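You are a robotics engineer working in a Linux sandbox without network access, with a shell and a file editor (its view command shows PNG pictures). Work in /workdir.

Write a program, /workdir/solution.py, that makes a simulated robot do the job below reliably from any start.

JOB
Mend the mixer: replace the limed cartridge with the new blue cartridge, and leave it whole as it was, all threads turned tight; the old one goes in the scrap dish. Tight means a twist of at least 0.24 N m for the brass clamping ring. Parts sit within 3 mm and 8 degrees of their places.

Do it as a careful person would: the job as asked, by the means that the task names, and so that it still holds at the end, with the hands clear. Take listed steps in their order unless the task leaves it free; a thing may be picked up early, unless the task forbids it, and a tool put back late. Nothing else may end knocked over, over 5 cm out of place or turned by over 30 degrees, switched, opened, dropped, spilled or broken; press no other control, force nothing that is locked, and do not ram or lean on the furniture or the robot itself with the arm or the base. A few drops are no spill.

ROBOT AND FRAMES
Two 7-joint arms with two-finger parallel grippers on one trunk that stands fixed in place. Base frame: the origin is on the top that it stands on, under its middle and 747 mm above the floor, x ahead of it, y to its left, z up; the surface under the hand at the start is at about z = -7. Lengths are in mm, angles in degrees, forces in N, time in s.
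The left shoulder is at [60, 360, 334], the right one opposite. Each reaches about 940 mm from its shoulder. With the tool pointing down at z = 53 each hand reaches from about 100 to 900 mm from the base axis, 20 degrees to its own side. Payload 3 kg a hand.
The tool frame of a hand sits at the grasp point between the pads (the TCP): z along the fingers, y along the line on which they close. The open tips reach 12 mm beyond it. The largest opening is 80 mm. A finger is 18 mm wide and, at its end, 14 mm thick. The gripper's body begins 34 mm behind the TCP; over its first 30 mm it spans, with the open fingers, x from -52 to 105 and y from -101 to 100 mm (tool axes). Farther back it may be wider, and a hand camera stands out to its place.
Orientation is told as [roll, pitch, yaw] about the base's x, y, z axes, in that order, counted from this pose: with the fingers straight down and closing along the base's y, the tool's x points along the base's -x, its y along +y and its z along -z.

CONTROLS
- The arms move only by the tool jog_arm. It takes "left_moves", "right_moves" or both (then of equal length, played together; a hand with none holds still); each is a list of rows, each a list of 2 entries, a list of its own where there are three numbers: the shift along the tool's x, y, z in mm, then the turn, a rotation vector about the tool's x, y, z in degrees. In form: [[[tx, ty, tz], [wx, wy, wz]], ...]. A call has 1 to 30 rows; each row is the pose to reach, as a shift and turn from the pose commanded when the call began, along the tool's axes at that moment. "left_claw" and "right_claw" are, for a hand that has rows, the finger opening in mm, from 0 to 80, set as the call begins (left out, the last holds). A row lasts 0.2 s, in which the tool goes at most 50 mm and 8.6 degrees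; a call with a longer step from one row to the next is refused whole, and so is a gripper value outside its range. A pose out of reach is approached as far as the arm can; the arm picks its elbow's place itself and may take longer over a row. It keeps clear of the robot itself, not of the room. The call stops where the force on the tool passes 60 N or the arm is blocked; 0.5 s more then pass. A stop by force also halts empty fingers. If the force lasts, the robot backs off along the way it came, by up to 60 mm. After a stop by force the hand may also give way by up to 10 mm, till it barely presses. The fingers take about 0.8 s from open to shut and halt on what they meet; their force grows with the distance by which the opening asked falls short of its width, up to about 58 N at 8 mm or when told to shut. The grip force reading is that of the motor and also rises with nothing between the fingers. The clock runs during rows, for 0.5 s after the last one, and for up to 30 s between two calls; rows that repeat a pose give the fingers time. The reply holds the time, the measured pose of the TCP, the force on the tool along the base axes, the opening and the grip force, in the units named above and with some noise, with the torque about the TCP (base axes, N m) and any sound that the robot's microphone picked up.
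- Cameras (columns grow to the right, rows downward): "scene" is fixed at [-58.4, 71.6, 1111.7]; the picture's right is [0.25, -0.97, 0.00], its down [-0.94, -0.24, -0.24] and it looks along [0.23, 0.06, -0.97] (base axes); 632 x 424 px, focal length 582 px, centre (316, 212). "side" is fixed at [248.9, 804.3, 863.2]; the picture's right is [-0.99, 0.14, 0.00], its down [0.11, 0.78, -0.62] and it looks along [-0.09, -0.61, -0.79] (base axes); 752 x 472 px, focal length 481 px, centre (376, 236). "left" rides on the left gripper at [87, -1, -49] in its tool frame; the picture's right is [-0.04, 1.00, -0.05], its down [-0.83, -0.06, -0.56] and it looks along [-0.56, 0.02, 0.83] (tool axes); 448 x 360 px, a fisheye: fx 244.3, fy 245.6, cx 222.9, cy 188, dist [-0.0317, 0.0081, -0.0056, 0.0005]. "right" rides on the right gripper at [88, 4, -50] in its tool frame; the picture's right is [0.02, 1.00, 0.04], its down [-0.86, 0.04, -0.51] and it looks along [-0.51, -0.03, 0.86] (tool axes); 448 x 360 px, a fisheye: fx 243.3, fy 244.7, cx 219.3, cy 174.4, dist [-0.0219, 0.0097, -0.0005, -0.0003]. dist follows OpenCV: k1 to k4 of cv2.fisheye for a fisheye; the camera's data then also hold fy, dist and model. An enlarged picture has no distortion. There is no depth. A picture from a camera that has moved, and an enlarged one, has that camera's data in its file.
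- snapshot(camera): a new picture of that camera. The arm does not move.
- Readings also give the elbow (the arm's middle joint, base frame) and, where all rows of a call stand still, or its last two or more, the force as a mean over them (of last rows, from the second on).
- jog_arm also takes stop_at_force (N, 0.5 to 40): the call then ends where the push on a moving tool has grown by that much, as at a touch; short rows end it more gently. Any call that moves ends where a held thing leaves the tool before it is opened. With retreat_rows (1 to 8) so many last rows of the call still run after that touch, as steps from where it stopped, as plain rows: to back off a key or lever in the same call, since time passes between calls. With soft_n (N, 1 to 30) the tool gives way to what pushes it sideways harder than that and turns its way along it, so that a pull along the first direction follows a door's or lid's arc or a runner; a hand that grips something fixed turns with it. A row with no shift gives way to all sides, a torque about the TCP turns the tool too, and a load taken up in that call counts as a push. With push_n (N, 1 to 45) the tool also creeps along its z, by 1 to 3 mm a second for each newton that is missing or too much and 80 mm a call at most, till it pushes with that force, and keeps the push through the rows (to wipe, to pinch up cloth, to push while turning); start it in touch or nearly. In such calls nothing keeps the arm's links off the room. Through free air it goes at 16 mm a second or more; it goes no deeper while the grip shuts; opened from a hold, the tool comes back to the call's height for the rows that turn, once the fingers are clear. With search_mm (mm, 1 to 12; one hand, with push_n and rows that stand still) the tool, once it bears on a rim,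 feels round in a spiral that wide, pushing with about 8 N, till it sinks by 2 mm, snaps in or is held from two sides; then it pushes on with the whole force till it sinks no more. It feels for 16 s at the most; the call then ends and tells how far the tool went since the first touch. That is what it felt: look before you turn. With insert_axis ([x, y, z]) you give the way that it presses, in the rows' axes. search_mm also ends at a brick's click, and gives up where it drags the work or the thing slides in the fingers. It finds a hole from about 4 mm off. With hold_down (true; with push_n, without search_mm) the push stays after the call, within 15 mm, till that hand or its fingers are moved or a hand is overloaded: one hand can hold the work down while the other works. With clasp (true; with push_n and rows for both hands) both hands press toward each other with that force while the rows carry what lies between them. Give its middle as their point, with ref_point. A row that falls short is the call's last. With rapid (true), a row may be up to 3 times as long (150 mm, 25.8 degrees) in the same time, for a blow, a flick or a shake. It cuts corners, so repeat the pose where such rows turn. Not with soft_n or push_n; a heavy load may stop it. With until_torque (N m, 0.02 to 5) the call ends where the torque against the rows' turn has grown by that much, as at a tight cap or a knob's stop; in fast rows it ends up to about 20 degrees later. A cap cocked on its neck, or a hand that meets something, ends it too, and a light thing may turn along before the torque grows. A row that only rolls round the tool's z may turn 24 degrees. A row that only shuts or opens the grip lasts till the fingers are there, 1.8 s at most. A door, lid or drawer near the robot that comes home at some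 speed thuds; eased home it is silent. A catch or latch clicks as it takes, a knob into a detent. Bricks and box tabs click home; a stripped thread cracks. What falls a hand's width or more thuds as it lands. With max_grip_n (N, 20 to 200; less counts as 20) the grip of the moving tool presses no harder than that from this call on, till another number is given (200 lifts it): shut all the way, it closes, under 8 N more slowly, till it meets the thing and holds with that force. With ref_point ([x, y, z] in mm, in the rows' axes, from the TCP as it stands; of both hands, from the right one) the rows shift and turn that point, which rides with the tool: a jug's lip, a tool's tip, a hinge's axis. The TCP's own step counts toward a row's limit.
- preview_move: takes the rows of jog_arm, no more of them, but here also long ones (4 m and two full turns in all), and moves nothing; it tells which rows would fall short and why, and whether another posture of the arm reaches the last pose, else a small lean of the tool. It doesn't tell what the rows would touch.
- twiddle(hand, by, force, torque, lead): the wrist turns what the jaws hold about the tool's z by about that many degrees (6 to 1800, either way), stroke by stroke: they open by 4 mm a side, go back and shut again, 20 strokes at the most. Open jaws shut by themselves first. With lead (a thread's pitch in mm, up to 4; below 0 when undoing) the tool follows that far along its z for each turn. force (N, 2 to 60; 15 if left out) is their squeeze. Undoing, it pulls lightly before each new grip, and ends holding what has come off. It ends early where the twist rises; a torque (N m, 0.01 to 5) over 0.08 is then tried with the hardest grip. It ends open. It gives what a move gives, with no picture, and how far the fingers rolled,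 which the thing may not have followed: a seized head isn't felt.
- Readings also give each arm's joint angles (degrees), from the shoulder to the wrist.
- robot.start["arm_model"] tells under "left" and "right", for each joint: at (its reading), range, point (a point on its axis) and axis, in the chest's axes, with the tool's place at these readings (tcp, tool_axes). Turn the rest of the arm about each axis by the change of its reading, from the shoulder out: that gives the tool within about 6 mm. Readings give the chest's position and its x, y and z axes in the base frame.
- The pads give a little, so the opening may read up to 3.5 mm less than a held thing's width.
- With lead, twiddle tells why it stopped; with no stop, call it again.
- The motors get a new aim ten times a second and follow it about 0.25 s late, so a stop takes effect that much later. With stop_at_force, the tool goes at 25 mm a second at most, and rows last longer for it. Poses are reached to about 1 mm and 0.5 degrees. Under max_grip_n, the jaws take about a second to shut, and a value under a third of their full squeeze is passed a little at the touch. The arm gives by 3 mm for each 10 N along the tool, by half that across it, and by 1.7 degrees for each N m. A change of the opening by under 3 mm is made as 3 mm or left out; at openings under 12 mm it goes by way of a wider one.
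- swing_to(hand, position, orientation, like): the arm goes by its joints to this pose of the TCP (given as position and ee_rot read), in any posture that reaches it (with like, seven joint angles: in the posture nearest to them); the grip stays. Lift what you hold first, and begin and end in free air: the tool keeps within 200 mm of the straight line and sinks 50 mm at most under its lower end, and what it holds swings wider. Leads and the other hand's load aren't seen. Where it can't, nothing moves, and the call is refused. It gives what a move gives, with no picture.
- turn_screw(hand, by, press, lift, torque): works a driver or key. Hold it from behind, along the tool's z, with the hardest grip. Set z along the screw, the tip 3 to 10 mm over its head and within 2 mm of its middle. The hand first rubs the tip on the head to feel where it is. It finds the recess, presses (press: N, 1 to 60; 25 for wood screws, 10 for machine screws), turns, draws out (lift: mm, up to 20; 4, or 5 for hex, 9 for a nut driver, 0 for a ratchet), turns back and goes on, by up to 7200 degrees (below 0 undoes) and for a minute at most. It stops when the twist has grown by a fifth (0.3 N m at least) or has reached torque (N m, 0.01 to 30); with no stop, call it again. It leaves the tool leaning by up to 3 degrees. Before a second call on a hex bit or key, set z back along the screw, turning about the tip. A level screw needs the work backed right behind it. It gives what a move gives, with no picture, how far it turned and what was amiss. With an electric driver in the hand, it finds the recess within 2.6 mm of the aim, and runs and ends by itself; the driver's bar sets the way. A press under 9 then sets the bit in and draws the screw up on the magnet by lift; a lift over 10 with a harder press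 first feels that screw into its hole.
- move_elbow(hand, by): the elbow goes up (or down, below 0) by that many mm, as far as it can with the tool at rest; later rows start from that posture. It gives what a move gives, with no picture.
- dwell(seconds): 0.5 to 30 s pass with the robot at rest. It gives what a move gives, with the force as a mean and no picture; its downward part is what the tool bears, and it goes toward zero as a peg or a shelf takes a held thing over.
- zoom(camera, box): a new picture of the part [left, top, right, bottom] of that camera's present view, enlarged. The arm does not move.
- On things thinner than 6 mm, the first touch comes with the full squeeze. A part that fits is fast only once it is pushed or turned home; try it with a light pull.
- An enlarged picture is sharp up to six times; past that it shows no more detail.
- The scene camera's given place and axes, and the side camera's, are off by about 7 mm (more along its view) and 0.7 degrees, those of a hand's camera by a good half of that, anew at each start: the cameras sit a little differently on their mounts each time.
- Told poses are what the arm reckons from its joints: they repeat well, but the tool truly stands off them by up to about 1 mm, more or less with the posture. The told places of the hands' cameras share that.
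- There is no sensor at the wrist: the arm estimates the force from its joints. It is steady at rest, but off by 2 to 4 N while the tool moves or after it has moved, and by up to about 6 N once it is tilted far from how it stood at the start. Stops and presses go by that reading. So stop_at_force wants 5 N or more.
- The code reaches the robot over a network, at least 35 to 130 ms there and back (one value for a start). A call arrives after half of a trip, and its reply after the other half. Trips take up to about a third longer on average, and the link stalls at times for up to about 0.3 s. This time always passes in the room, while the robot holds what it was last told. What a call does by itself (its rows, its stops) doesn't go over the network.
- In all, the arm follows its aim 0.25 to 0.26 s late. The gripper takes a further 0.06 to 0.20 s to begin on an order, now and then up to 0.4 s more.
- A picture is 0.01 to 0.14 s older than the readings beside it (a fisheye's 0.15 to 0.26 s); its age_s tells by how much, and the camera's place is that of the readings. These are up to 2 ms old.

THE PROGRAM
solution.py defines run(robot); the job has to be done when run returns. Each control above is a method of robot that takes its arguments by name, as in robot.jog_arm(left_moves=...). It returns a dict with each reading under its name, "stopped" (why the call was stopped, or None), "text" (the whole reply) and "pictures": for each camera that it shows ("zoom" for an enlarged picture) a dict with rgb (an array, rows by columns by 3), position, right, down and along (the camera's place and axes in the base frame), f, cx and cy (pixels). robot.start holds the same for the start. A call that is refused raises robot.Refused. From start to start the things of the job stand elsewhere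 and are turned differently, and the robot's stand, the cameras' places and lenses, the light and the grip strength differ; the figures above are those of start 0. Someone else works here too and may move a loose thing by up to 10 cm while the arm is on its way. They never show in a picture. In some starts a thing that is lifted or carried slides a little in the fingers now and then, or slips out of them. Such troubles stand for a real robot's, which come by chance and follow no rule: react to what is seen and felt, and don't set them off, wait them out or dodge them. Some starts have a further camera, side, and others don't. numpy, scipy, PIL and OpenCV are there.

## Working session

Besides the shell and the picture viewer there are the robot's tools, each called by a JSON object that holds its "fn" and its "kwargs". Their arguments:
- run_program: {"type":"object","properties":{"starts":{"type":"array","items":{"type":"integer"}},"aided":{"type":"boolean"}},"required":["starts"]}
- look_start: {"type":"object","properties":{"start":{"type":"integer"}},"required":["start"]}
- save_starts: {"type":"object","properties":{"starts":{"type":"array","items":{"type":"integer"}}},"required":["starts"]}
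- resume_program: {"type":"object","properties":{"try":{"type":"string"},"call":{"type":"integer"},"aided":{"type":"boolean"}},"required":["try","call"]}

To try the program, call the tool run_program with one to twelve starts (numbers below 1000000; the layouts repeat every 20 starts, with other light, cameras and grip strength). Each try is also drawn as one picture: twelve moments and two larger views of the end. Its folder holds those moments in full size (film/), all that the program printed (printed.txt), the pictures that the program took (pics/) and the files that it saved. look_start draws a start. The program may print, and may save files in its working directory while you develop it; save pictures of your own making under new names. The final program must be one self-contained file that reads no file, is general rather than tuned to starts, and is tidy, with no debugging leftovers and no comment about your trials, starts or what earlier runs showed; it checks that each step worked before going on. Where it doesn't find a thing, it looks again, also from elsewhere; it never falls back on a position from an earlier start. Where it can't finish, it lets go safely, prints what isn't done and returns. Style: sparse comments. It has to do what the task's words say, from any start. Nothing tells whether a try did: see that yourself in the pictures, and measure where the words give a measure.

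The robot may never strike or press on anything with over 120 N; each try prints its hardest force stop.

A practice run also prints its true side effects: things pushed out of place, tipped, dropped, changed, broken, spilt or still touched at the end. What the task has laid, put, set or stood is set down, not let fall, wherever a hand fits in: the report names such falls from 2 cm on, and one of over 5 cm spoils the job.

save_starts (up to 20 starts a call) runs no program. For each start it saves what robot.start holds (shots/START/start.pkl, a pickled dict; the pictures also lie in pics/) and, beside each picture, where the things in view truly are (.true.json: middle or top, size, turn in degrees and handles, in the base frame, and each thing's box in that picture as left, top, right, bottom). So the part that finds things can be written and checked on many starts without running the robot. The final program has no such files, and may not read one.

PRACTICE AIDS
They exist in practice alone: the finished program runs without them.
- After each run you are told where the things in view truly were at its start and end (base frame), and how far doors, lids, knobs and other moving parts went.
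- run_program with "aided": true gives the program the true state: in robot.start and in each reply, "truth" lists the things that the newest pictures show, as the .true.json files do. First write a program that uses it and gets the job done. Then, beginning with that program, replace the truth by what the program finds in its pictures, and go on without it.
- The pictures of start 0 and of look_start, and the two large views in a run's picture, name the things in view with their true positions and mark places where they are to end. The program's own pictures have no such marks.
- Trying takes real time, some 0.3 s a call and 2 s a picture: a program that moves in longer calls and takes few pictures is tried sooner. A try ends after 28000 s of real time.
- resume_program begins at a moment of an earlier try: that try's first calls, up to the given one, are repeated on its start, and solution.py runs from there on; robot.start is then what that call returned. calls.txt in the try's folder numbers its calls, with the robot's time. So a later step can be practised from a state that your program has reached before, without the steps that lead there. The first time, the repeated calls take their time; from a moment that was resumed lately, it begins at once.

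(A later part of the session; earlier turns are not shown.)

```bash
cd /workdir && cat src/c_marks.py src/d_shapes.py src/e_bench.py
```

```text
# The red and the blue mark on the lever's cap: distance from the axis, half width, half length.
MARK = (3.62, 2.64, 4.2)


def mark_shapes(offsets, handle, scale, soft):
    across, along = offsets @ toward(handle - 90) / scale, offsets @ toward(handle) / scale

    def band(t, half):
        return 0.5 - 0.5 * np.tanh((np.abs(t) - half) / soft)

    return [band(across - sign * MARK[0], MARK[1]) * band(along, MARK[2]) for sign in (1, -1)]


def warmth(rgb):
    return (rgb[..., 0] - rgb[..., 2]) / (rgb.sum(-1) + 40.0)


def find_marks(view, centre, half, scale=1.0):
    """Best match of the cap's marks at the height of centre: score, place, the handle's heading."""
    points = grid(centre, half + 11, 1.0)
    rgb, seen = view.sample(points, view.smoothed(centre, 0.4))
    image = (warmth(rgb) * seen).astype(np.float32)
    spread = np.sqrt(np.maximum(cv2.blur(image ** 2, (23, 23)) - cv2.blur(image, (23, 23)) ** 2, 0) + 0.012 ** 2)
    best = (0.0, centre, 0.0)
    for handle in range(0, 360, 15):
        red, blue = mark_shapes(grid(np.zeros(3), 11, 1.0), handle, scale, 1.0)
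        pattern = ((red - blue) / (red - blue).std() / red.size).astype(np.float32)
        match = (cv2.filter2D(image, -1, pattern) / spread)[11:-11, 11:-11]
        row, column = np.unravel_index(match.argmax(), match.shape)
        if match[row, column] > best[0]:
            best = (float(match[row, column]), points[row + 11, column + 11], float(handle))
    return best


def fit_marks(view, centre, handle, scale):
    """Middles of the red and the blue mark, at the height of centre."""
    points = grid(centre, 11, 0.25)
    rgb = view.sample(points, view.smoothed(centre, 0.25))[0]
    tint = (rgb[..., 0] - rgb[..., 2]).ravel()
    offsets = (points - centre).reshape(-1, 3)

    def misfit(x):
        red, blue = mark_shapes(offsets - [x[0], x[1], 0], x[2], x[3], 0.5)
        basis = np.column_stack([red, blue, np.ones_like(red), offsets[:, :2]])
        return basis @ np.linalg.lstsq(basis, tint, rcond=None)[0] - tint

    x = least_squares(misfit, [0, 0, handle, scale], x_scale=[1, 1, 10, 0.1], max_nfev=25).x
    across = MARK[0] * x[3] * toward(x[2] - 90)
    return centre + [x[0], x[1], 0] + np.array([across, -across])


def solve_mount(told, sightings, cap, handle, height_error=20.0):
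    """Adjust the camera's mount to views of the marks: mount, cap, handle, scale, and each view's misfit."""
    def mount_of(x):
        return told[0] + x[:3], turn(x[3:6]) @ told[1]

    def misfit(x):
        across = MARK[0] * x[10] * toward(x[9] - 90)
        marks = x[6:9] + np.array([across, -across])
        errors = [(view.mounted(mount_of(x)).project(marks) - uv) / view.pixels_per_mm(cap) for view, uv in sightings]
        return np.r_[np.ravel(errors) / 0.2, x[:3] / 4.0, x[3:6] / 0.4, (x[6:9] - cap) / [20, 20, height_error]]

    fit = least_squares(misfit, np.r_[np.zeros(6), cap, handle, 1.0])
    errors = 0.2 * np.abs(fit.fun[:-9]).reshape(-1, 4).max(1)
    return mount_of(fit.x), fit.x[6:9], fit.x[9], fit.x[10], errors


Fit = namedtuple('Fit', 'foot axes support')


class Shape:
    """A turned part. Its outer profile, its bore and the circles that show as edges are (radius, height) from
    the foot up; straight edges are (x, y, z) of both ends and the radius of their rounding."""

    def __init__(self, profile, bore, rims, lines=()):
        self.profile, self.bore, self.rims, self.lines = (np.array(a, float) for a in (profile, bore, rims, lines))
        self.radius, self.height = self.profile.max(0)

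    def scaled(self, scale):
        return Shape(*(a * scale for a in (self.profile, self.bore, self.rims, self.lines)))

    def plain(self):
        return Shape(self.profile, self.bore, self.rims)

    def lowest(self, axes):
        """Height of the lowest point over the foot."""
        return (self.profile @ [-length(axes[:2, 2]), axes[2, 2]]).min()

    def turned_edges(self, eye_r, eye_h):
        """Points and normals of the rims and of the silhouette, for an eye in the x-z plane."""
        def circle(r, h, faces=None):
            angle = np.linspace(0, 2 * np.pi, int(14 + 1.6 * r), endpoint=False)
            if faces is not None:
                facing = [out * (eye_r * np.cos(angle) - r) + up * (eye_h - h) for up, out in faces]
                angle = angle[facing[0] * facing[1] < 0]
            radial = np.column_stack([np.cos(angle), np.sin(angle), 0 * angle])
            points = r * radial + h * UP
            return points, unit(np.cross(np.cross(UP, radial), [eye_r, 0, eye_h] - points))

        slopes = unit(np.diff(self.profile, axis=0)) * [-1, 1]
        for r, h in self.rims:
            yield circle(r, h)
        for k, (r, h) in enumerate(self.profile[1:-1]):
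            if length(self.rims - (r, h)).min() > 1:
                yield circle(r, h, slopes[k:k + 2])
        for a, b, (up, out) in zip(self.profile, self.profile[1:], slopes):
            cos = (out * a[0] - up * (eye_h - a[1])) / (out * eye_r + 1e-9)
            if abs(cos) < 1:
                r, h = spaced(a, b).T
                for sin in np.sqrt(1 - cos ** 2) * np.array([1, -1]):
                    yield np.column_stack([r * cos, r * sin, h]), np.tile([out * cos, out * sin, up], (len(r), 1))

    def outline(self, foot, axes, eye):
        """Points on the edges that are seen from eye, and the direction across the edge at each."""
        eye = (eye - foot) @ axes
        to_eye = turn(-heading(eye) * UP)
        edges = [(p @ to_eye, n @ to_eye) for p, n in self.turned_edges(length(eye[:2]), eye[2])]
        for line in self.lines:
            points = spaced(line[:3], line[3:6])
            normal = unit(np.cross(line[3:6] - line[:3], eye - line[:3]))
            normal *= np.copysign(1, normal[:2] @ points.mean(0)[:2])
            edges.append((points + line[6] * normal, np.tile(normal, (len(points), 1))))
        points, normals = map(np.vstack, zip(*edges))
        rays = points[:, None] + unit(eye - points)[:, None] * np.geomspace(1, 110, 30)[:, None]
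        r, h = length(rays[..., :2]), rays[..., 2]
        wall, bore = (np.interp(h, side[:, 1], side[:, 0], left=0, right=0) for side in (self.profile, self.bore))
        seen = ((r > wall - 0.25) | (r < bore + 0.25)).all(1)
        return foot + points[seen] @ axes.T, normals[seen] @ axes.T


def spaced(a, b):
    count = int(np.ceil(length(b - a) / 2.5))
    return a + (np.arange(count)[:, None] + 0.5) / count * (b - a)


def rectangle(x0, x1, y0, y1, z, rounding=0.0):
    corners = [(x0, y0, z), (x1, y0, z), (x1, y1, z), (x0, y1, z)]
    return [(*a, *b, rounding) for a, b in zip(corners, corners[1:] + corners)]


LEVER = Shape([(20.1, 0), (20.1, 23.6), (19.3, 25.3), (18.3, 26.3), (17, 26.6)], [(4.8, 0), (4.8, 18)],
              [(4.8, 0), (20.1, 0), (20.1, 18.6)],
              rectangle(22, 83.5, -5.4, 5.4, 24.1, 3)[:3]
              + rectangle(-4.2, 4.2, 1, 6.25, 26.8) + rectangle(-4.2, 4.2, -6.25, -1, 26.8))
SHROUD = Shape([(25.3, 0), (25.3, 12), (24.8, 16.3), (22.6, 20), (19, 23), (15, 24.2), (11.2, 24.5)],
               [(22.2, 0), (22.2, 20.4), (11.2, 20.5), (11.2, 24.5)], [(22.2, 0), (25.3, 0), (11.2, 20.5), (11.2, 24.5)])
RING = Shape([(21.4, 0), (21.4, 13.3)], [(17.8, 0), (17.8, 9.6), (9.8, 9.7), (9.8, 13.3)],
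             [(17.8, 0), (21.4, 0), (21.3, 13.3), (9.8, 9.7), (9.8, 13.3)])
CARTRIDGE = Shape([(12.9, 0), (12.9, 37.2), (9.1, 37.3), (9.1, 47), (4.6, 47.1), (4.6, 75.3), (3.7, 76.5)], [(0, 0)],
                  [(12.9, 1), (12.9, 6.2), (12.9, 37.2), (9.1, 47), (4.6, 47.2), (3.7, 76.5)])


def edge_maps(view, point, slack):
    """For eight directions, how clear an edge lies across that direction within slack mm of each pixel."""
    scale = view.pixels_per_mm(point)
    image = np.sqrt(view.smoothed(point, 0.3))
    gain = max(0.3 * scale, 0.8) / 8
    gx, gy = (cv2.Sobel(image, cv2.CV_32F, *order) * gain for order in ((1, 0), (0, 1)))
    slope = np.array([length(gx * np.cos(a) + gy * np.sin(a)) for a in np.arange(8) * np.pi / 8], np.float32)
    edge = np.maximum(slope - 1.5 * np.roll(slope, 4, 0), 0)
    edge /= edge + 0.2
    size = max(1, round(slack * scale))
    disc = cv2.getStructuringElement(cv2.MORPH_ELLIPSE, (size | 1, size | 1))
    near = np.array([cv2.GaussianBlur(cv2.dilate(e, disc), (0, 0), size / 3) for e in edge])
    return near - 0.5 * np.array([cv2.blur(e, (6 * size + 9, 6 * size + 9)) for e in near])


def match(view, maps, shape, feet, axes):
    """How well the picture's edges bear out the shape at each of some feet that lie near each other."""
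    middle = feet.mean(0)
    points, normals = shape.outline(middle, axes, view.eye)
    along = view.project(points + 0.1 * np.cross(normals, unit(points - view.eye))) - view.project(points)
    bins = np.round(np.arctan2(along[:, 0], -along[:, 1]) * 8 / np.pi).astype(int) % 8
    uv = view.project(points + (feet - middle)[:, None])
    seen = view.inside(uv)
    u, v = np.moveaxis(np.round(uv * seen[..., None]).astype(int), -1, 0)
    return (maps[bins, v, u] * seen).mean(1)


def nearest_edges(view, image, points, normals, span):
    """For each point of an outline, how far along its normal the picture has an edge, and how clear that is."""
    ticks = np.linspace(-1.5 * span, 1.5 * span, 41)
    lines = points[:, None] + normals[:, None] * ticks[:, None]
    gap = normals[:, None] * max(0.35, 1.2 / view.pixels_per_mm(points[0]))
    aside = 0.6 * np.cross(normals, unit(points - view.eye))[:, None]
    step = length(sum(sign * view.sample(lines + k * aside + sign * gap, image)[0] for k in (-1, 0, 1) for sign in (1, -1))) / 3
    peak = np.pad((step[:, 1:-1] > step[:, 2:]) & (step[:, 1:-1] >= step[:, :-2]), ((0, 0), (1, 1)))
    clear = peak * step ** 2 / (step ** 2 + 0.3 ** 2 + 0.15 * step.max(1, keepdims=True) ** 2)
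    best = (clear * np.exp(-0.5 * (ticks / span) ** 2)).argmax(1)
    return ticks[best], clear[np.arange(len(best)), best]


def refine(views, shape, foot, axes, shifts, tilts, floor=-np.inf):
    """Pulls the outline onto the pictures' edges; shifts and tilts are the likely errors of the pose, as vectors."""
    shifts, tilts = np.reshape(shifts, (-1, 3)), np.radians(np.reshape(tilts, (-1, 3)))
    images = [np.sqrt(view.smoothed(foot, 0.2)) for view in views]
    x = np.zeros(len(shifts) + len(tilts))
    for span in np.geomspace(3.0, 1.0, 6):
        middle, found = foot + axes[:, 2] * shape.height / 2, []
        for view, image in zip(views, images):
            points, normals = shape.outline(foot, axes, view.eye)
            seen = view.inside(view.project(points)) & ~view.behind_hand(points) & (points[:, 2] > floor)
            points, normals = points[seen], normals[seen]
            if len(points) >= 12:
                rates = np.hstack([normals @ shifts.T, np.cross(points - middle, normals) @ tilts.T])
                found.append((rates, *nearest_edges(view, image, points, normals, span)))
        if not found:
            return Fit(foot, axes, 0.0)
        jacobian, offset, weight = map(np.concatenate, zip(*found))
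        change = np.zeros(len(x))
        for _ in range(4):
            trust = 6.0 * weight / (1 + ((offset - jacobian @ change) / (0.35 * span)) ** 2) ** 2
            change = np.linalg.solve(jacobian.T * trust @ jacobian + np.eye(len(x)), jacobian.T @ (trust * offset) - x)
        x += change
        axes = turn(np.degrees(change[len(shifts):] @ tilts)) @ axes
        foot = middle + change[:len(shifts)] @ shifts - axes[:, 2] * shape.height / 2
    return Fit(foot, axes, float(np.mean(weight * np.exp(-0.5 * ((offset - jacobian @ change) / 0.3) ** 2))))


def best_places(views, maps, shape, candidates, count):
    """The likeliest poses among candidates, each a set of feet with axes."""
    poses = []
    for feet, axes in candidates:
        if len(feet):
            scores = sum(match(view, edges, shape, feet, axes) for view, edges in zip(views, maps))
            poses.append((scores.max(), feet[scores.argmax()], axes))
    return [pose[1:] for pose in sorted(poses, key=lambda pose: -pose[0])[:count]]


def find_shape(views, shape, place, level, floor):
    """The best fit of a shape near a place; standing on the table is tried first."""
    spins = [turn(angle * UP) for angle in range(0, 360, 6 if len(shape.lines) else 360)]
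    maps = [edge_maps(view, place, 4) for view in views]
    standing = Fit(place, np.eye(3), 0.0)
    if place[2] < level + 70:
        feet = grid(at_height(place, level), 30, 3).reshape(-1, 3)
        (foot, axes), = best_places(views, maps, shape, [(feet, spin) for spin in spins], 1)
        standing = refine(views, shape, foot, axes, np.diag([5, 5, 0.5]), 5 * UP)
        flipped = refine(views, shape, standing.foot + shape.height * UP, axes * [1, -1, -1], np.diag([5, 5, 0.5]), 5 * UP)
        if standing.support > max(0.45, flipped.support):
            return standing
    middles = np.vstack([grid(at_height(place, z), 32, 4).reshape(-1, 3)
                         for z in np.arange(max(level + 6, place[2] - 32), place[2] + 25, 4)])
    candidates, fits = [], []
    for tilt in range(0, 181, 18):
        for bearing in np.linspace(0, 360, 1 + int(23 * np.sin(np.radians(tilt))), endpoint=False):
            axes = turn(tilt * toward(bearing))
            feet = middles - axes[:, 2] * shape.height / 2
            gap = feet[:, 2] + shape.lowest(axes) - level
            candidates.append((feet[(gap > -3) & ((gap < 28) | (place[2] > level + 70))], axes))
    for foot, axes in best_places(views, maps, shape.plain(), candidates, 10):
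        foot, axes, _ = refine(views, shape.plain(), foot, axes, 5 * np.eye(3), 10 * np.eye(3), floor)
        (foot, axes), = best_places(views, maps, shape, [(foot[None], axes @ spin) for spin in spins], 1)
        fits.append(refine(views, shape, foot, axes, 5 * np.eye(3), 10 * np.eye(3), floor))
    best = max(fits, key=lambda fit: fit.support)
    return best if best.support > standing.support + 0.06 else standing


def find_held(view, shape, foot, axes):
    """The fit of a part between the fingers, and how far its outline is from where it should be."""
    p, R = view.tool
    shifts, tilts = R.T * [[1.0], [0.5], [1.0]], R.T * [[0.3], [2.0], [2.0]]
    slides = grid(np.zeros(3), 10, 2).reshape(-1, 3)[:, [0, 2, 1]] @ R.T
    tips = [turn(angle * R[:, 1]) for angle in range(-24, 25, 4)]
    guesses = best_places([view], [edge_maps(view, p, 2)], shape, [(p + tip @ (foot - p) + slides, tip @ axes) for tip in tips], 3)
    best = refine([view], shape, foot, axes, shifts, tilts)
    for guess in guesses:
        fit = refine([view], shape, *guess, shifts, tilts)
        if fit.support > best.support + 0.07:
            best = fit
    points, normals = shape.plain().outline(foot, axes, view.eye)
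    moved = ((best.foot + (points - foot) @ axes @ best.axes.T - points) * normals).sum(1)
    slide = np.sqrt(np.mean(moved ** 2)) if best.support > 0.33 else 0.0
    dbg('  hold', round(shape.radius), (best.foot + best.axes @ axes.T @ (p - foot) - p) @ R, rotvec_of(best.axes @ axes.T) @ R, round(best.support, 2), round(slide, 1))
    return best, slide

def tints(view, points, blur):
    """Red and blue against green, as logarithms, and which of the points are in sight."""
    rgb, seen = view.sample(points, view.smoothed(points.mean((0, 1)), blur))
    logs = np.log(rgb + 5.0)
    return logs[..., ::2] - logs[..., 1:2], seen & ~view.behind_hand(points)


def wood_tint(view, level):
    tint, seen = tints(view, grid((320, -30, level), 230, 6), 2)
    return np.median(tint[seen], 0)


def find_blue(views, level):
    """Places of small blue things on the table, the likeliest first."""
    points = grid((300, 0, level + 25), 420, 3)
    votes, counts = 0.0, 0.5
    for view in views:
        tint, seen = tints(view, points, 2)
        blue = np.maximum(tint[..., 1] - tint[..., 0], 0).astype(np.float32)
        spot = cv2.morphologyEx(cv2.blur(blue, (7, 7)), cv2.MORPH_TOPHAT, np.ones((17, 17)))
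        votes, counts = votes + cv2.blur(spot, (3, 3)) * seen, counts + seen
    return peaks(votes / counts, points, level)


def find_changes(before, after, level, known):
    """Places away from the known ones where the table has changed, the likeliest first."""
    points = grid((300, 0, level + 14), 420, 3)
    changes = []
    for pair in zip(before, after):
        plans = [view.sample(points, np.log(view.smoothed(points[0, 0], 1) + 15)) for view in pair]
        change = plans[1][0] - plans[0][0]
        change = length(change - cv2.blur(change, (41, 41)))
        changes.append(cv2.blur(change * plans[1][1] * ~pair[1].behind_hand(points), (9, 9)))
    votes = np.median(changes, 0) + 0.3 * np.max(changes, 0)
    for place in known:
        votes[length((points - place)[..., :2]) < 34] = 0
    return peaks(votes, points, level)


def peaks(votes, points, level):
    places = []
    while len(places) < 6 and votes.max() > 0.1:
        places.append(at_height(points[np.unravel_index(votes.argmax(), votes.shape)], level))
        votes = votes * (length((points - places[-1])[..., :2]) > 45)
    return places


def find_dish(view, level):
    """Middle of the red dish, or None."""
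    points = grid((300, 0, level + 18), 450, 3)
    tint, seen = tints(view, points, 2)
    redness = seen * (tint[..., 0] - wood_tint(view, level)[0])
    for least in (0.3, 0.2, 0.45):
        red = cv2.morphologyEx((redness > least).astype(np.uint8), cv2.MORPH_OPEN, np.ones((3, 3)))
        for contour in cv2.findContours(red, cv2.RETR_EXTERNAL, cv2.CHAIN_APPROX_SIMPLE)[0]:
            middle, sides, _ = cv2.minAreaRect(contour)
            short, long = 3 * np.sort(sides)
            if 82 < short < 120 and 110 < long < 155 and 9 * cv2.contourArea(contour) > 0.75 * short * long:
                return at_height(points[0, 0, :2] + 3 * np.array(middle), level)
    return None


def find_lug(views, foot, axes, scale):
    """Angle of a cartridge's white lug about its axis, from axes' x, and how clearly it shows."""
    angles = np.radians(np.arange(360.0))[:, None]
    radial = np.cos(angles) * axes[:, 0] + np.sin(angles) * axes[:, 1]
    aside = np.cross(axes[:, 2], radial)
    total, weights = 0.0, 0.05
    for view in views:
        white = np.log(view.smoothed(foot, 0.3).min(-1) + 20)

        def patch(out, across):
            spots = [foot + scale * (r * radial + a * aside + h * axes[:, 2]) for r in out for a in across for h in (31, 33, 35)]
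            return view.sample(np.stack(spots, 1), white)[0].mean(1)

        contrast = patch((14, 15.3), (-1.8, -0.9, 0, 0.9, 1.8)) - patch((13.5,), (-4.5, -3.5, 3.5, 4.5))
        facing = np.maximum(radial @ unit(view.eye - foot), 0) ** 2
        total, weights = total + facing * contrast, weights + facing
    score = total / weights
    near = wrap(np.arange(360.0) - score.argmax())
    crest = np.maximum(score - 0.6 * score.max(), 0) * (np.abs(near) < 15) + 1e-9
    return score.argmax() + crest @ near / crest.sum(), score.max()


class Bench:
    """Where the table top is bare."""
    CELL = 5.0

    def __init__(self, views, level):
        self.points = grid((300, 0, level), 500, self.CELL)
        bare = 0
        for view in views:
            tint, seen = tints(view, self.points, 3)
            bare = bare + (seen & (length(tint - wood_tint(view, level)) < 0.125))
        taken = cv2.morphologyEx((bare < 2).astype(np.uint8), cv2.MORPH_OPEN, np.ones((3, 3)))
        self.taken = cv2.morphologyEx(taken, cv2.MORPH_CLOSE, np.ones((5, 5))) > 0

    def distance_to(self, cells):
        return self.CELL * cv2.distanceTransform((~cells).astype(np.uint8), cv2.DIST_L2, 5)

    def distance_from(self, place):
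        return length((self.points - place)[..., :2])

    def forget(self, place, radius):
        self.taken &= self.distance_from(place) > radius

    def occupy(self, place, radius):
        self.taken |= self.distance_from(place) < radius

    def obstacles(self):
        """Points on what stands about, taken to be the taller the wider it is."""
        height = np.minimum(30 + 3 * self.distance_to(~self.taken), 300)
        tops = self.points + height[..., None] * UP
        return tops[::3, ::3][self.taken[::3, ::3]]
```

```bash
cd /workdir && cat src/f_scene.py src/g_eyes.py; cat sub.py; ls runs | tail -8
```

```text
@dataclass(eq=False)
class Part:
    """A part of the mixer. Its axes: x to the handle or lug, z from the foot up."""
    name: str
    shape: Shape
    seat: np.ndarray
    grip: float
    width: float
    foot: np.ndarray
    axes: np.ndarray
    fitted: bool = True

    @property
    def middle(self):
        return self.foot + self.axes[:, 2] * self.shape.height / 2

    @property
    def tilt(self):
        return length(swing(UP, self.axes[:, 2]))

    @property
    def fallen(self):
        return self.tilt > 45

    @property
    def slender(self):
        return self.shape.height > 2 * self.shape.radius


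def upright(front):
    return turn(front * UP)


def tool_pose(hold, foot, axes):
    """Where the tool is when a part stands at foot and axes; hold is the tool's pose in the part's frame."""
    return foot + axes @ hold[0], axes @ hold[1]


def box_distance(points, low, high):
    return length(np.maximum(0, np.maximum(np.array(low) - points, points - high))).min()


def column(foot, radius, height):
    return [foot + radius * toward(a) + z * UP for a in range(0, 360, 30) for z in np.arange(height, 0, -25)]


class Scene:
    """What is known of the mixer, its parts and the table."""
    # Heights over the table in the whole mixer, at scale 1.
    CAP, STEM_TOP, NECK_TOP = 168.0, 159.5, 118.5

    def __init__(self, cap, front, scale, arms):
        self.front, self.scale = front, scale
        self.level = cap[2] - self.CAP * scale
        self.base = at_height(cap, self.level)
        self.bench = self.dish = None

        def part(name, shape, seat, grip, width):
            seat = self.over_base(seat)
            return Part(name, shape.scaled(scale), seat, grip, width * scale, seat, upright(front))

        deepest = self.STEM_TOP * scale - PALM + 2
        self.lever = part('lever', LEVER, 141, 16 * scale, 40.2)
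        self.shroud = part('shroud', SHROUD, 109, max(deepest - 109 * scale, TIPS + 2.5), 50.2)
        self.ring = part('ring', RING, 111, max(deepest - 111 * scale, TIPS + 2.5), 42.9)
        self.old = part('limed cartridge', CARTRIDGE, 83, 46 * scale + TIPS + 3, 9.1)
        self.new = part('blue cartridge', CARTRIDGE, 83, 46 * scale + TIPS + 3, 9.1)
        self.new.fitted = False
        self.parts = [self.lever, self.shroud, self.ring, self.old, self.new]
        spout = [self.over_base(100) + scale * out * toward(front) for out in range(40, 130, 20)]
        mast = column(np.zeros(3), 30, 600) + column(np.zeros(3), 62, 115)
        self.fixtures = np.vstack([spout, column(self.base, 25 * scale, 110 * scale), self.plate(), mast,
                                   *(column(arm.shoulder, 70, 400) for arm in arms)])

    def over_base(self, height):
        return self.base + height * self.scale * UP

    def plate(self):
        corners = [(x, y, 0) for x in range(-45, 46, 15) for y in range(-66, 67, 22)]
        return self.over_base(22) + self.scale * np.array(corners) @ upright(self.front).T

    def on_mixer(self, place):
        return length((place - self.base)[:2]) < 28 and place[2] > self.level + 70

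    def obstacles(self, but=None):
        points = [self.fixtures, self.bench.obstacles(), column(self.dish, 58, 22)]
        for part in self.parts:
            if part is not but:
                local = [r * toward(a) + h * UP for r, h in part.shape.profile for a in range(0, 360, 60)]
                if part is self.lever:
                    local += [self.scale * np.array([out, 0, 27]) for out in (40, 55, 70, 88)]
                points.append(part.foot + np.array(local) @ part.axes.T)
        return np.vstack(points)

    def clearance(self, arm, p, R, opening, obstacles):
        """The least distance from hand and wrist to the obstacle points; the fingers need half of it."""
        local, inner, outer = (obstacles - p) @ R, opening / 2, opening / 2 + 22
        body = [((-40, -101, -200), (40, 101, -PALM)), ((-52, -35, -110), (108, 35, -44))]
        fingers = [((-10, inner, -PALM), (10, outer, TIPS)), ((-10, -outer, -PALM), (10, -inner, TIPS))]
        wrist = p - WRIST * R[:, 2] + 88 * unit(np.cross(np.cross(R[:, 2], (arm.shoulder - p) * [1, 1, 0]), R[:, 2]))
        forearm = wrist + 85 * toward(heading(wrist - arm.shoulder) + 90)
        return min(*(length(obstacles - joint).min() - 55 for joint in (wrist, forearm)), wrist[2] - self.level - 70,
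                   *(box_distance(local, *box) for box in body), *(2 * box_distance(local, *box) for box in fingers))

    def strain(self, arm, p, R, opening, obstacles):
        """How unfit a pose of the hand is: near to things, to the table, to the wrist's limits or to those of reach."""
        if self.on_mixer(p):
            obstacles = obstacles[length((obstacles - self.base)[:, :2]) > 135]
        headroom = p[2] + (HAND_CORNERS @ R[2]).min() - self.level
        room = headroom > 3 and self.clearance(arm, p, R, opening, obstacles)
        if room < 2:
            return np.inf
        reach = length((p - WRIST * R[:, 2] - arm.shoulder)[:2])
        return (max(0, 25 - room) ** 2 / 4 + 2 * max(0, 12 - headroom)
                + max(0, abs(arm.polar(p, R)[3]) - 110) + max(0, 300 - reach, reach - 700) / 2)

    def free_spot(self, part, arm):
        """A place on the bare table with room for the hand, near the mixer."""
        bench = self.bench
        reach = bench.distance_from(arm.shoulder)
        wide = cv2.morphologyEx(bench.taken.astype(np.uint8), cv2.MORPH_OPEN, np.ones((9, 9))) > 0
        lacks = [50 - bench.distance_to(bench.taken), 130 - bench.distance_to(wide), 340 - reach, reach - 660,
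                 250 - bench.points[..., 0]]
        things = [(self.base, 165), (self.dish, 135)]
        things += [(other.foot, 135 if other.slender else 95) for other in self.parts if other is not part]
        if part is self.lever:
            things += [(place - 70 * toward(self.front), gap - 25) for place, gap in things]
        else:
            things.append((self.lever.foot + 70 * self.lever.axes[:, 0], 90))
        lacks += [gap - bench.distance_from(place) for place, gap in things]
        cost = bench.distance_from(self.base) + 8 * np.maximum(lacks, 0).sum(0)
        return bench.points[np.unravel_index(cost.argmin(), cost.shape)]


class Eyes:
    """Moves the hand about and finds things with its camera."""

    def __init__(self, robot):
        self.robot = robot
        self.arm, self.helper = Arm(robot, 'right'), Arm(robot, 'left')
        self.scene = self.first_views = None
        self.held = self.hold = None

    @staticmethod
    def park(arm):
        arm.go(np.array([400.0, 450.0 * arm.side, 480.0]), down(0), over=460)

    def travel(self, p, R, claw=None, within=3.0):
        """Moves the hand, high enough to pass over everything on the way."""
        arm, scene, obstacles = self.arm, self.scene, self.scene.obstacles(self.held)
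        obstacles = obstacles[obstacles[:, 2] < 310]

        def blocked(q, Q):
            if self.held:
                local = (obstacles - q) @ Q @ self.hold[1].T + self.hold[0]
                r = self.held.shape.radius
                if box_distance(local, (-r, -r, 0), (4.5 * r if self.held is scene.lever else r, r, self.held.shape.height)) < 12:
                    return True
            return scene.clearance(arm, q, Q, max(claw or 0, arm.width), obstacles) < 15 or length(obstacles - q).min() < 35

        over = max(p[2], arm.p[2])
        while over < 380 and any(blocked(*pose) for pose in arm.route(p, R, over, 15) if pose[0][2] > over - 1):
            over += 15
        arm.go(p, R, over, claw, 25.0 if self.held else 40.0, within)

    def overviews(self):
        """Wide pictures of the table from three places."""
        for place, yaw in (((240, -120, 430), 20), ((400, -40, 420), 10), ((300, 170, 420), 55)):
            self.arm.go(np.array(place, float), down(yaw, 22), over=400, claw=None if self.held else 80)
            yield self.arm.snapshot()

    def scene_view(self):
        return View(self.robot.snapshot(camera='scene')['pictures']['scene'])

    def survey(self):
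        for arm in (self.helper, self.arm):
            self.park(arm)
        middle, fixed = np.array([270.0, 60.0, 155.0]), self.scene_view()
        found = [find_marks(View(enlarge(self.robot, 'scene', fixed, middle, 500)), middle, 260)]
        views = []
        for view in self.overviews():
            views.append(view)
            if max(score for score, *_ in found) < 0.85:
                below = at_height(view.eye, middle[2])
                found.append(find_marks(self.arm.look(below, 400), below, 220))
        score, cap, _ = max(found, key=lambda f: f[0])
        if score < 0.7:
            raise Trouble('the mixer is not in sight')
        scene = Scene(*self.measure_mixer(cap), (self.arm, self.helper))
        self.first_views = [view.mounted(self.arm.mount) for view in views]
        dishes = [dish for view in views + [fixed] if (dish := find_dish(view, scene.level)) is not None]
        blues = [blue for blue in find_blue(views, scene.level) if length(blue - scene.base) > 45]
        if not dishes or not blues:
            raise Trouble('the scrap dish or the blue cartridge is not in sight')
        scene.bench, scene.dish, scene.new.foot = Bench(views + [fixed], scene.level), dishes[0], blues[0]
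        for place, radius in ((scene.base, 115), (scene.dish, 88), (scene.new.foot, 40)):
            scene.bench.forget(place, radius)
        self.scene = scene

    def measure_mixer(self, cap):
        """Finds the cap, the handle's heading, the mixer's size and the camera's true mount from the cap's marks."""
        arm, sightings, scale = self.arm, [], 1.0
        for wrist, pitch, roll, offset in ((15, 0, 0, (0, 0, 130)), (-100, 15, 0, (10, 30, 90)), (-100, 0, 0, (0, 0, 50)),
                                           (-45, 0, 15, (0, -30, 60)), (15, 0, -15, (-15, 25, 50)),
                                           (80, 15, 0, (0, 0, 45)), (80, 0, 0, (20, 40, 70)), (0, 0, 0, (0, 0, 45))):
            R = down(arm.mid_yaw(cap) + wrist, pitch, roll)
            if not arm.reaches((cap - R @ offset, R), over=None):
                continue
            arm.go(cap - R @ offset, R)
            half = 45 if len(sightings) < 2 else 15
            view = arm.look(cap, 2 * half + 30)
            score, place, front = find_marks(view, cap, half, scale)
            if score > 0.72:
                sightings.append((view, view.project(fit_marks(view, place, front, scale))))
                arm.mount, cap, front, scale, errors = solve_mount(arm.told_mount, sightings, place, front)
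        if len(sightings) < 5 or errors.max() > 1.0:
            arm.mount = arm.told_mount
            raise Trouble("the mixer's place cannot be measured")
        arm.go(cap + (TIPS + 8) * UP, down(arm.mid_yaw(cap)), claw=0)
        if not arm.touches(cap + (TIPS - 8) * UP, arm.aim[1], 6, 1.0):
            raise Trouble("the mixer's cap cannot be felt")
        felt = at_height(cap, arm.p[2] - TIPS)
        arm.shift(40 * UP)
        dbg('cap0', cap, round(scale, 3), 'felt', round(felt[2], 1))
        arm.mount, cap, front, scale, errors = solve_mount(arm.told_mount, sightings, felt, front, 0.2)
        dbg('cap', cap, round(front, 1), round(scale, 3), errors.max().round(2), len(sightings))
        return cap, front, scale

    def look_round(self, point, count, size, but=None):
        """Pictures of a point from several sides."""
        arm, obstacles = self.arm, self.scene.obstacles(but)
        arm.relax()
        options = []
        for bearing in range(0, 360, 30):
            sight = unit(0.62 * toward(bearing) + UP)
            screened = length(np.cross(obstacles - point, sight))[(obstacles - point) @ sight > 10].min(initial=99)
            for askew, pitch in ((0, 0), (0, 20), (40, 10), (-40, 10)):
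                R = down(bearing + 180 + askew, pitch)
                p = point + 240 * sight - R @ arm.mount[0]
                cost = self.scene.strain(arm, p, R, 80, obstacles) + 2 * max(0, 35 - screened) + (abs(askew) + pitch) / 8
                options.append((cost + abs(arm.polar(p, R)[3] - arm.polar(*arm.aim)[3]) / 30, bearing, p, R))
        views, bearings, apart = [], [], 120 if count > 2 else 90
        for tries in range(1, 30):
            options.sort(key=lambda o: o[0] + sum(max(0, apart - abs(wrap(o[1] - b))) for b in bearings) / 1.5)
            cost, bearing, p, R = options.pop(0)
            if tries % 7 == 0:
                arm.relax()
            if cost < np.inf and arm.reaches((p, R), over=p[2]):
                self.travel(p, R, 80)
                views.append(arm.look(point, size))
                bearings.append(bearing)
                if len(views) == count:
                    return views
        raise Trouble(f'the camera cannot be brought to {np.round(point)}')

    def likely_places(self, part):
        """Where the part was last known, then where the table differs from how it first looked."""
        scene = self.scene
        yield part.middle
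        views = list(self.overviews())
        known = [other.middle for other in scene.parts if other is not part]
        if part is not scene.lever:
            known += [scene.lever.middle + out * scene.lever.axes[:, 0] for out in (40, 75)]
        places = find_blue(views, scene.level)[:2] if part is scene.new else []
        for place in (places + find_changes(self.first_views, views, scene.level, known))[:6]:
            yield at_height(place, scene.level + 22)
        yield scene.over_base(135)

    def locate(self, part):
        """Finds a loose part, however it lies."""
        scene = self.scene
        for k, place in enumerate(self.likely_places(part)):
            views = self.look_round(place, 3, 130, part)
            floor = scene.over_base(scene.NECK_TOP)[2] if scene.on_mixer(place) and part.slender else -np.inf
            foot, axes, support = find_shape(views, part.shape, place, scene.level, floor)
            dbg('locate', part.name, foot, axes[:, 2], foot - part.foot, round(support, 2))
            middle = foot + axes[:, 2] * part.shape.height / 2
            twin = any(length(middle - other.middle) < 12 and not other.fitted for other in scene.parts if other is not part)
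            if support > (0.4 if k else 0.36) and not twin:
                part.foot, part.axes = foot, self.orient(part, views, foot, axes)
                return
        raise Trouble(f'the {part.name} is not to be found')

    def orient(self, part, views, foot, axes):
        """Turns a found part's x to its lug; where it has no handle or lug to go by, into the upright plane."""
        scene, axis = self.scene, axes[:, 2]
        if part is scene.lever:
            return axes
        axes = turn(swing(UP, axis)) @ upright(heading(axis))
        if part is scene.new and axis[2] > 0.9:
            angle, contrast = find_lug(views, foot, axes, scene.scale)
            dbg('lug', round(wrap(heading(axis) + angle + 90), 1), round(contrast, 2))
            return axes @ upright(angle)
        return axes

    def locate_dish(self):
        scene = self.scene
        for view in chain([self.arm.snapshot()], self.overviews()):
            dish = find_dish(view, scene.level)
            if dish is not None:
                dbg('dish', dish, dish - scene.dish)
                scene.dish = dish
                return
        raise Trouble('the scrap dish is not to be found')

def sub(f,a,b,n=1):
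    f='/workdir/src/'+f; s=open(f).read(); assert a in s,(f,a); open(f,'w').write(s.replace(a,b) if n==0 else s.replace(a,b,n))
def cut(f,a,b,new):
    f='/workdir/src/'+f; s=open(f).read(); i=s.index(a); j=s.index(b,i) if b else len(s); open(f,'w').write(s[:i]+new+s[j:])
037_start37
037_start38
037_start39
037_start40
037_start41
038_start20
039_start38
039_start41
```

```bash
cd /workdir && grep -n "####" runs/039_start41/log.txt | grep -v hold | cut -c1-220 | tail -50
```

```text
40:#### cap0 [259.9 151.7 147.5] 0.915 felt 147.8
41:#### cap [260.  151.7 147.7] 189.6 0.914 0.12 8
43:#### plan lever 0 [260.  -15.    8.8] [ 0.  0. -1.]
50:####   loose lever 4 0 pop
67:####   set 0.7
71:#### plan shroud 0 [355.  -20.    8.6] [ 0.  0. -1.]
79:####   loose shroud 4 0 pop
99:####   set 0.1
103:#### plan ring 0 [440.   40.    8.6] [ 0.  0. -1.]
155:####   undone 6
176:####   set 0.5
182:#### plan limed cartridge 13 [ 151.4 -195.6   57.7] [ 0.6 -0.  -0.8]
188:####   loose limed cartridge 4 0 
202:#### dish [ 151.2 -196.4   -5.9] [-0.2 -0.8  0. ]
213:####   set 0.4
226:#### locate limed cartridge [ 151.4 -196.4   -1.2] [0. 0. 1.] [ 0.5 -0.1  0.3] 0.53
228:#### dish [ 152.  -194.    -5.9] [0.8 2.4 0. ]
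242:#### locate blue cartridge [326.5 116.6  -5.2] [0. 0. 1.] [-0.5  2.6  0.6] 0.55
243:#### lug -103.6 0.49
245:#### plan blue cartridge 12 [ 290.  -105.    53.3] [ 0.4 -0.2 -0.9]
248:####   still blue cartridge [-0.1  0.  -0.1] 0.63
268:####   set 0.4
282:#### locate blue cartridge [ 290.1 -105.3   -4.9] [0. 0. 1.] [-0.4 -0.3  0.5] 0.55
283:#### lug -120.8 0.5
285:#### plan blue cartridge 1 [260.  151.7 127.1] [ 0.  0. -1.]
288:####   still blue cartridge [ 0.5 -0.2 -0.3] 0.59
318:####   on blue cartridge 6.6  [-0.6 -0.   6.6]
321:####   search time_s: 347.6 left_position: [399.8, 450.1, 479.7] left_ee_rot: [0.0, 0.1, 0.0] left_force: [1.0, -1.2, 0.4] left_mean force: [0.92, -1.09, 0.37] left_wrist_torque: [0.14, 0.12, -0.11] left_grip_width: 
324:####   on blue cartridge -0.3  [-0.3 -0.  -0.3]
338:#### locate ring [440.5  40.5  -5. ] [0. 0. 1.] [-0.1  0.   0.4] 0.54
340:#### plan ring 0 [260.  151.7 110.1] [ 0.  0. -1.]
343:####   still ring [-0.2 -0.4 -0.3] 0.59
372:####   on ring 9.4  [ 2.3 -0.   9.4]
480:#### ! screw the clamping ring tight: the ring does not get tight
496:#### locate ring [259.8 151.9  98.7] [ 0. -0.  1.] [-0.2  0.2 -6.9] 0.54
498:#### plan ring 0 [260.  151.7 110.1] [ 0.  0. -1.]
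529:####   undone 3
552:####   on ring 10.0  [ 2.3  1.2 10. ]
659:#### ! screw the clamping ring tight: the ring does not get tight
676:####   set 9.3
691:#### locate ring [414.   96.2  -4.7] [0. 0. 1.] [-0.7  1.5  1.2] 0.55
692:#### ! screw the clamping ring tight: the hand cannot get at the ring
706:#### locate ring [414.2  96.   -4.9] [0. 0. 1.] [ 0.2 -0.2 -0.2] 0.58
707:#### ! screw the clamping ring tight: the hand cannot get at the ring
712:#### TROUBLE Not done: screw the clamping ring tight
```

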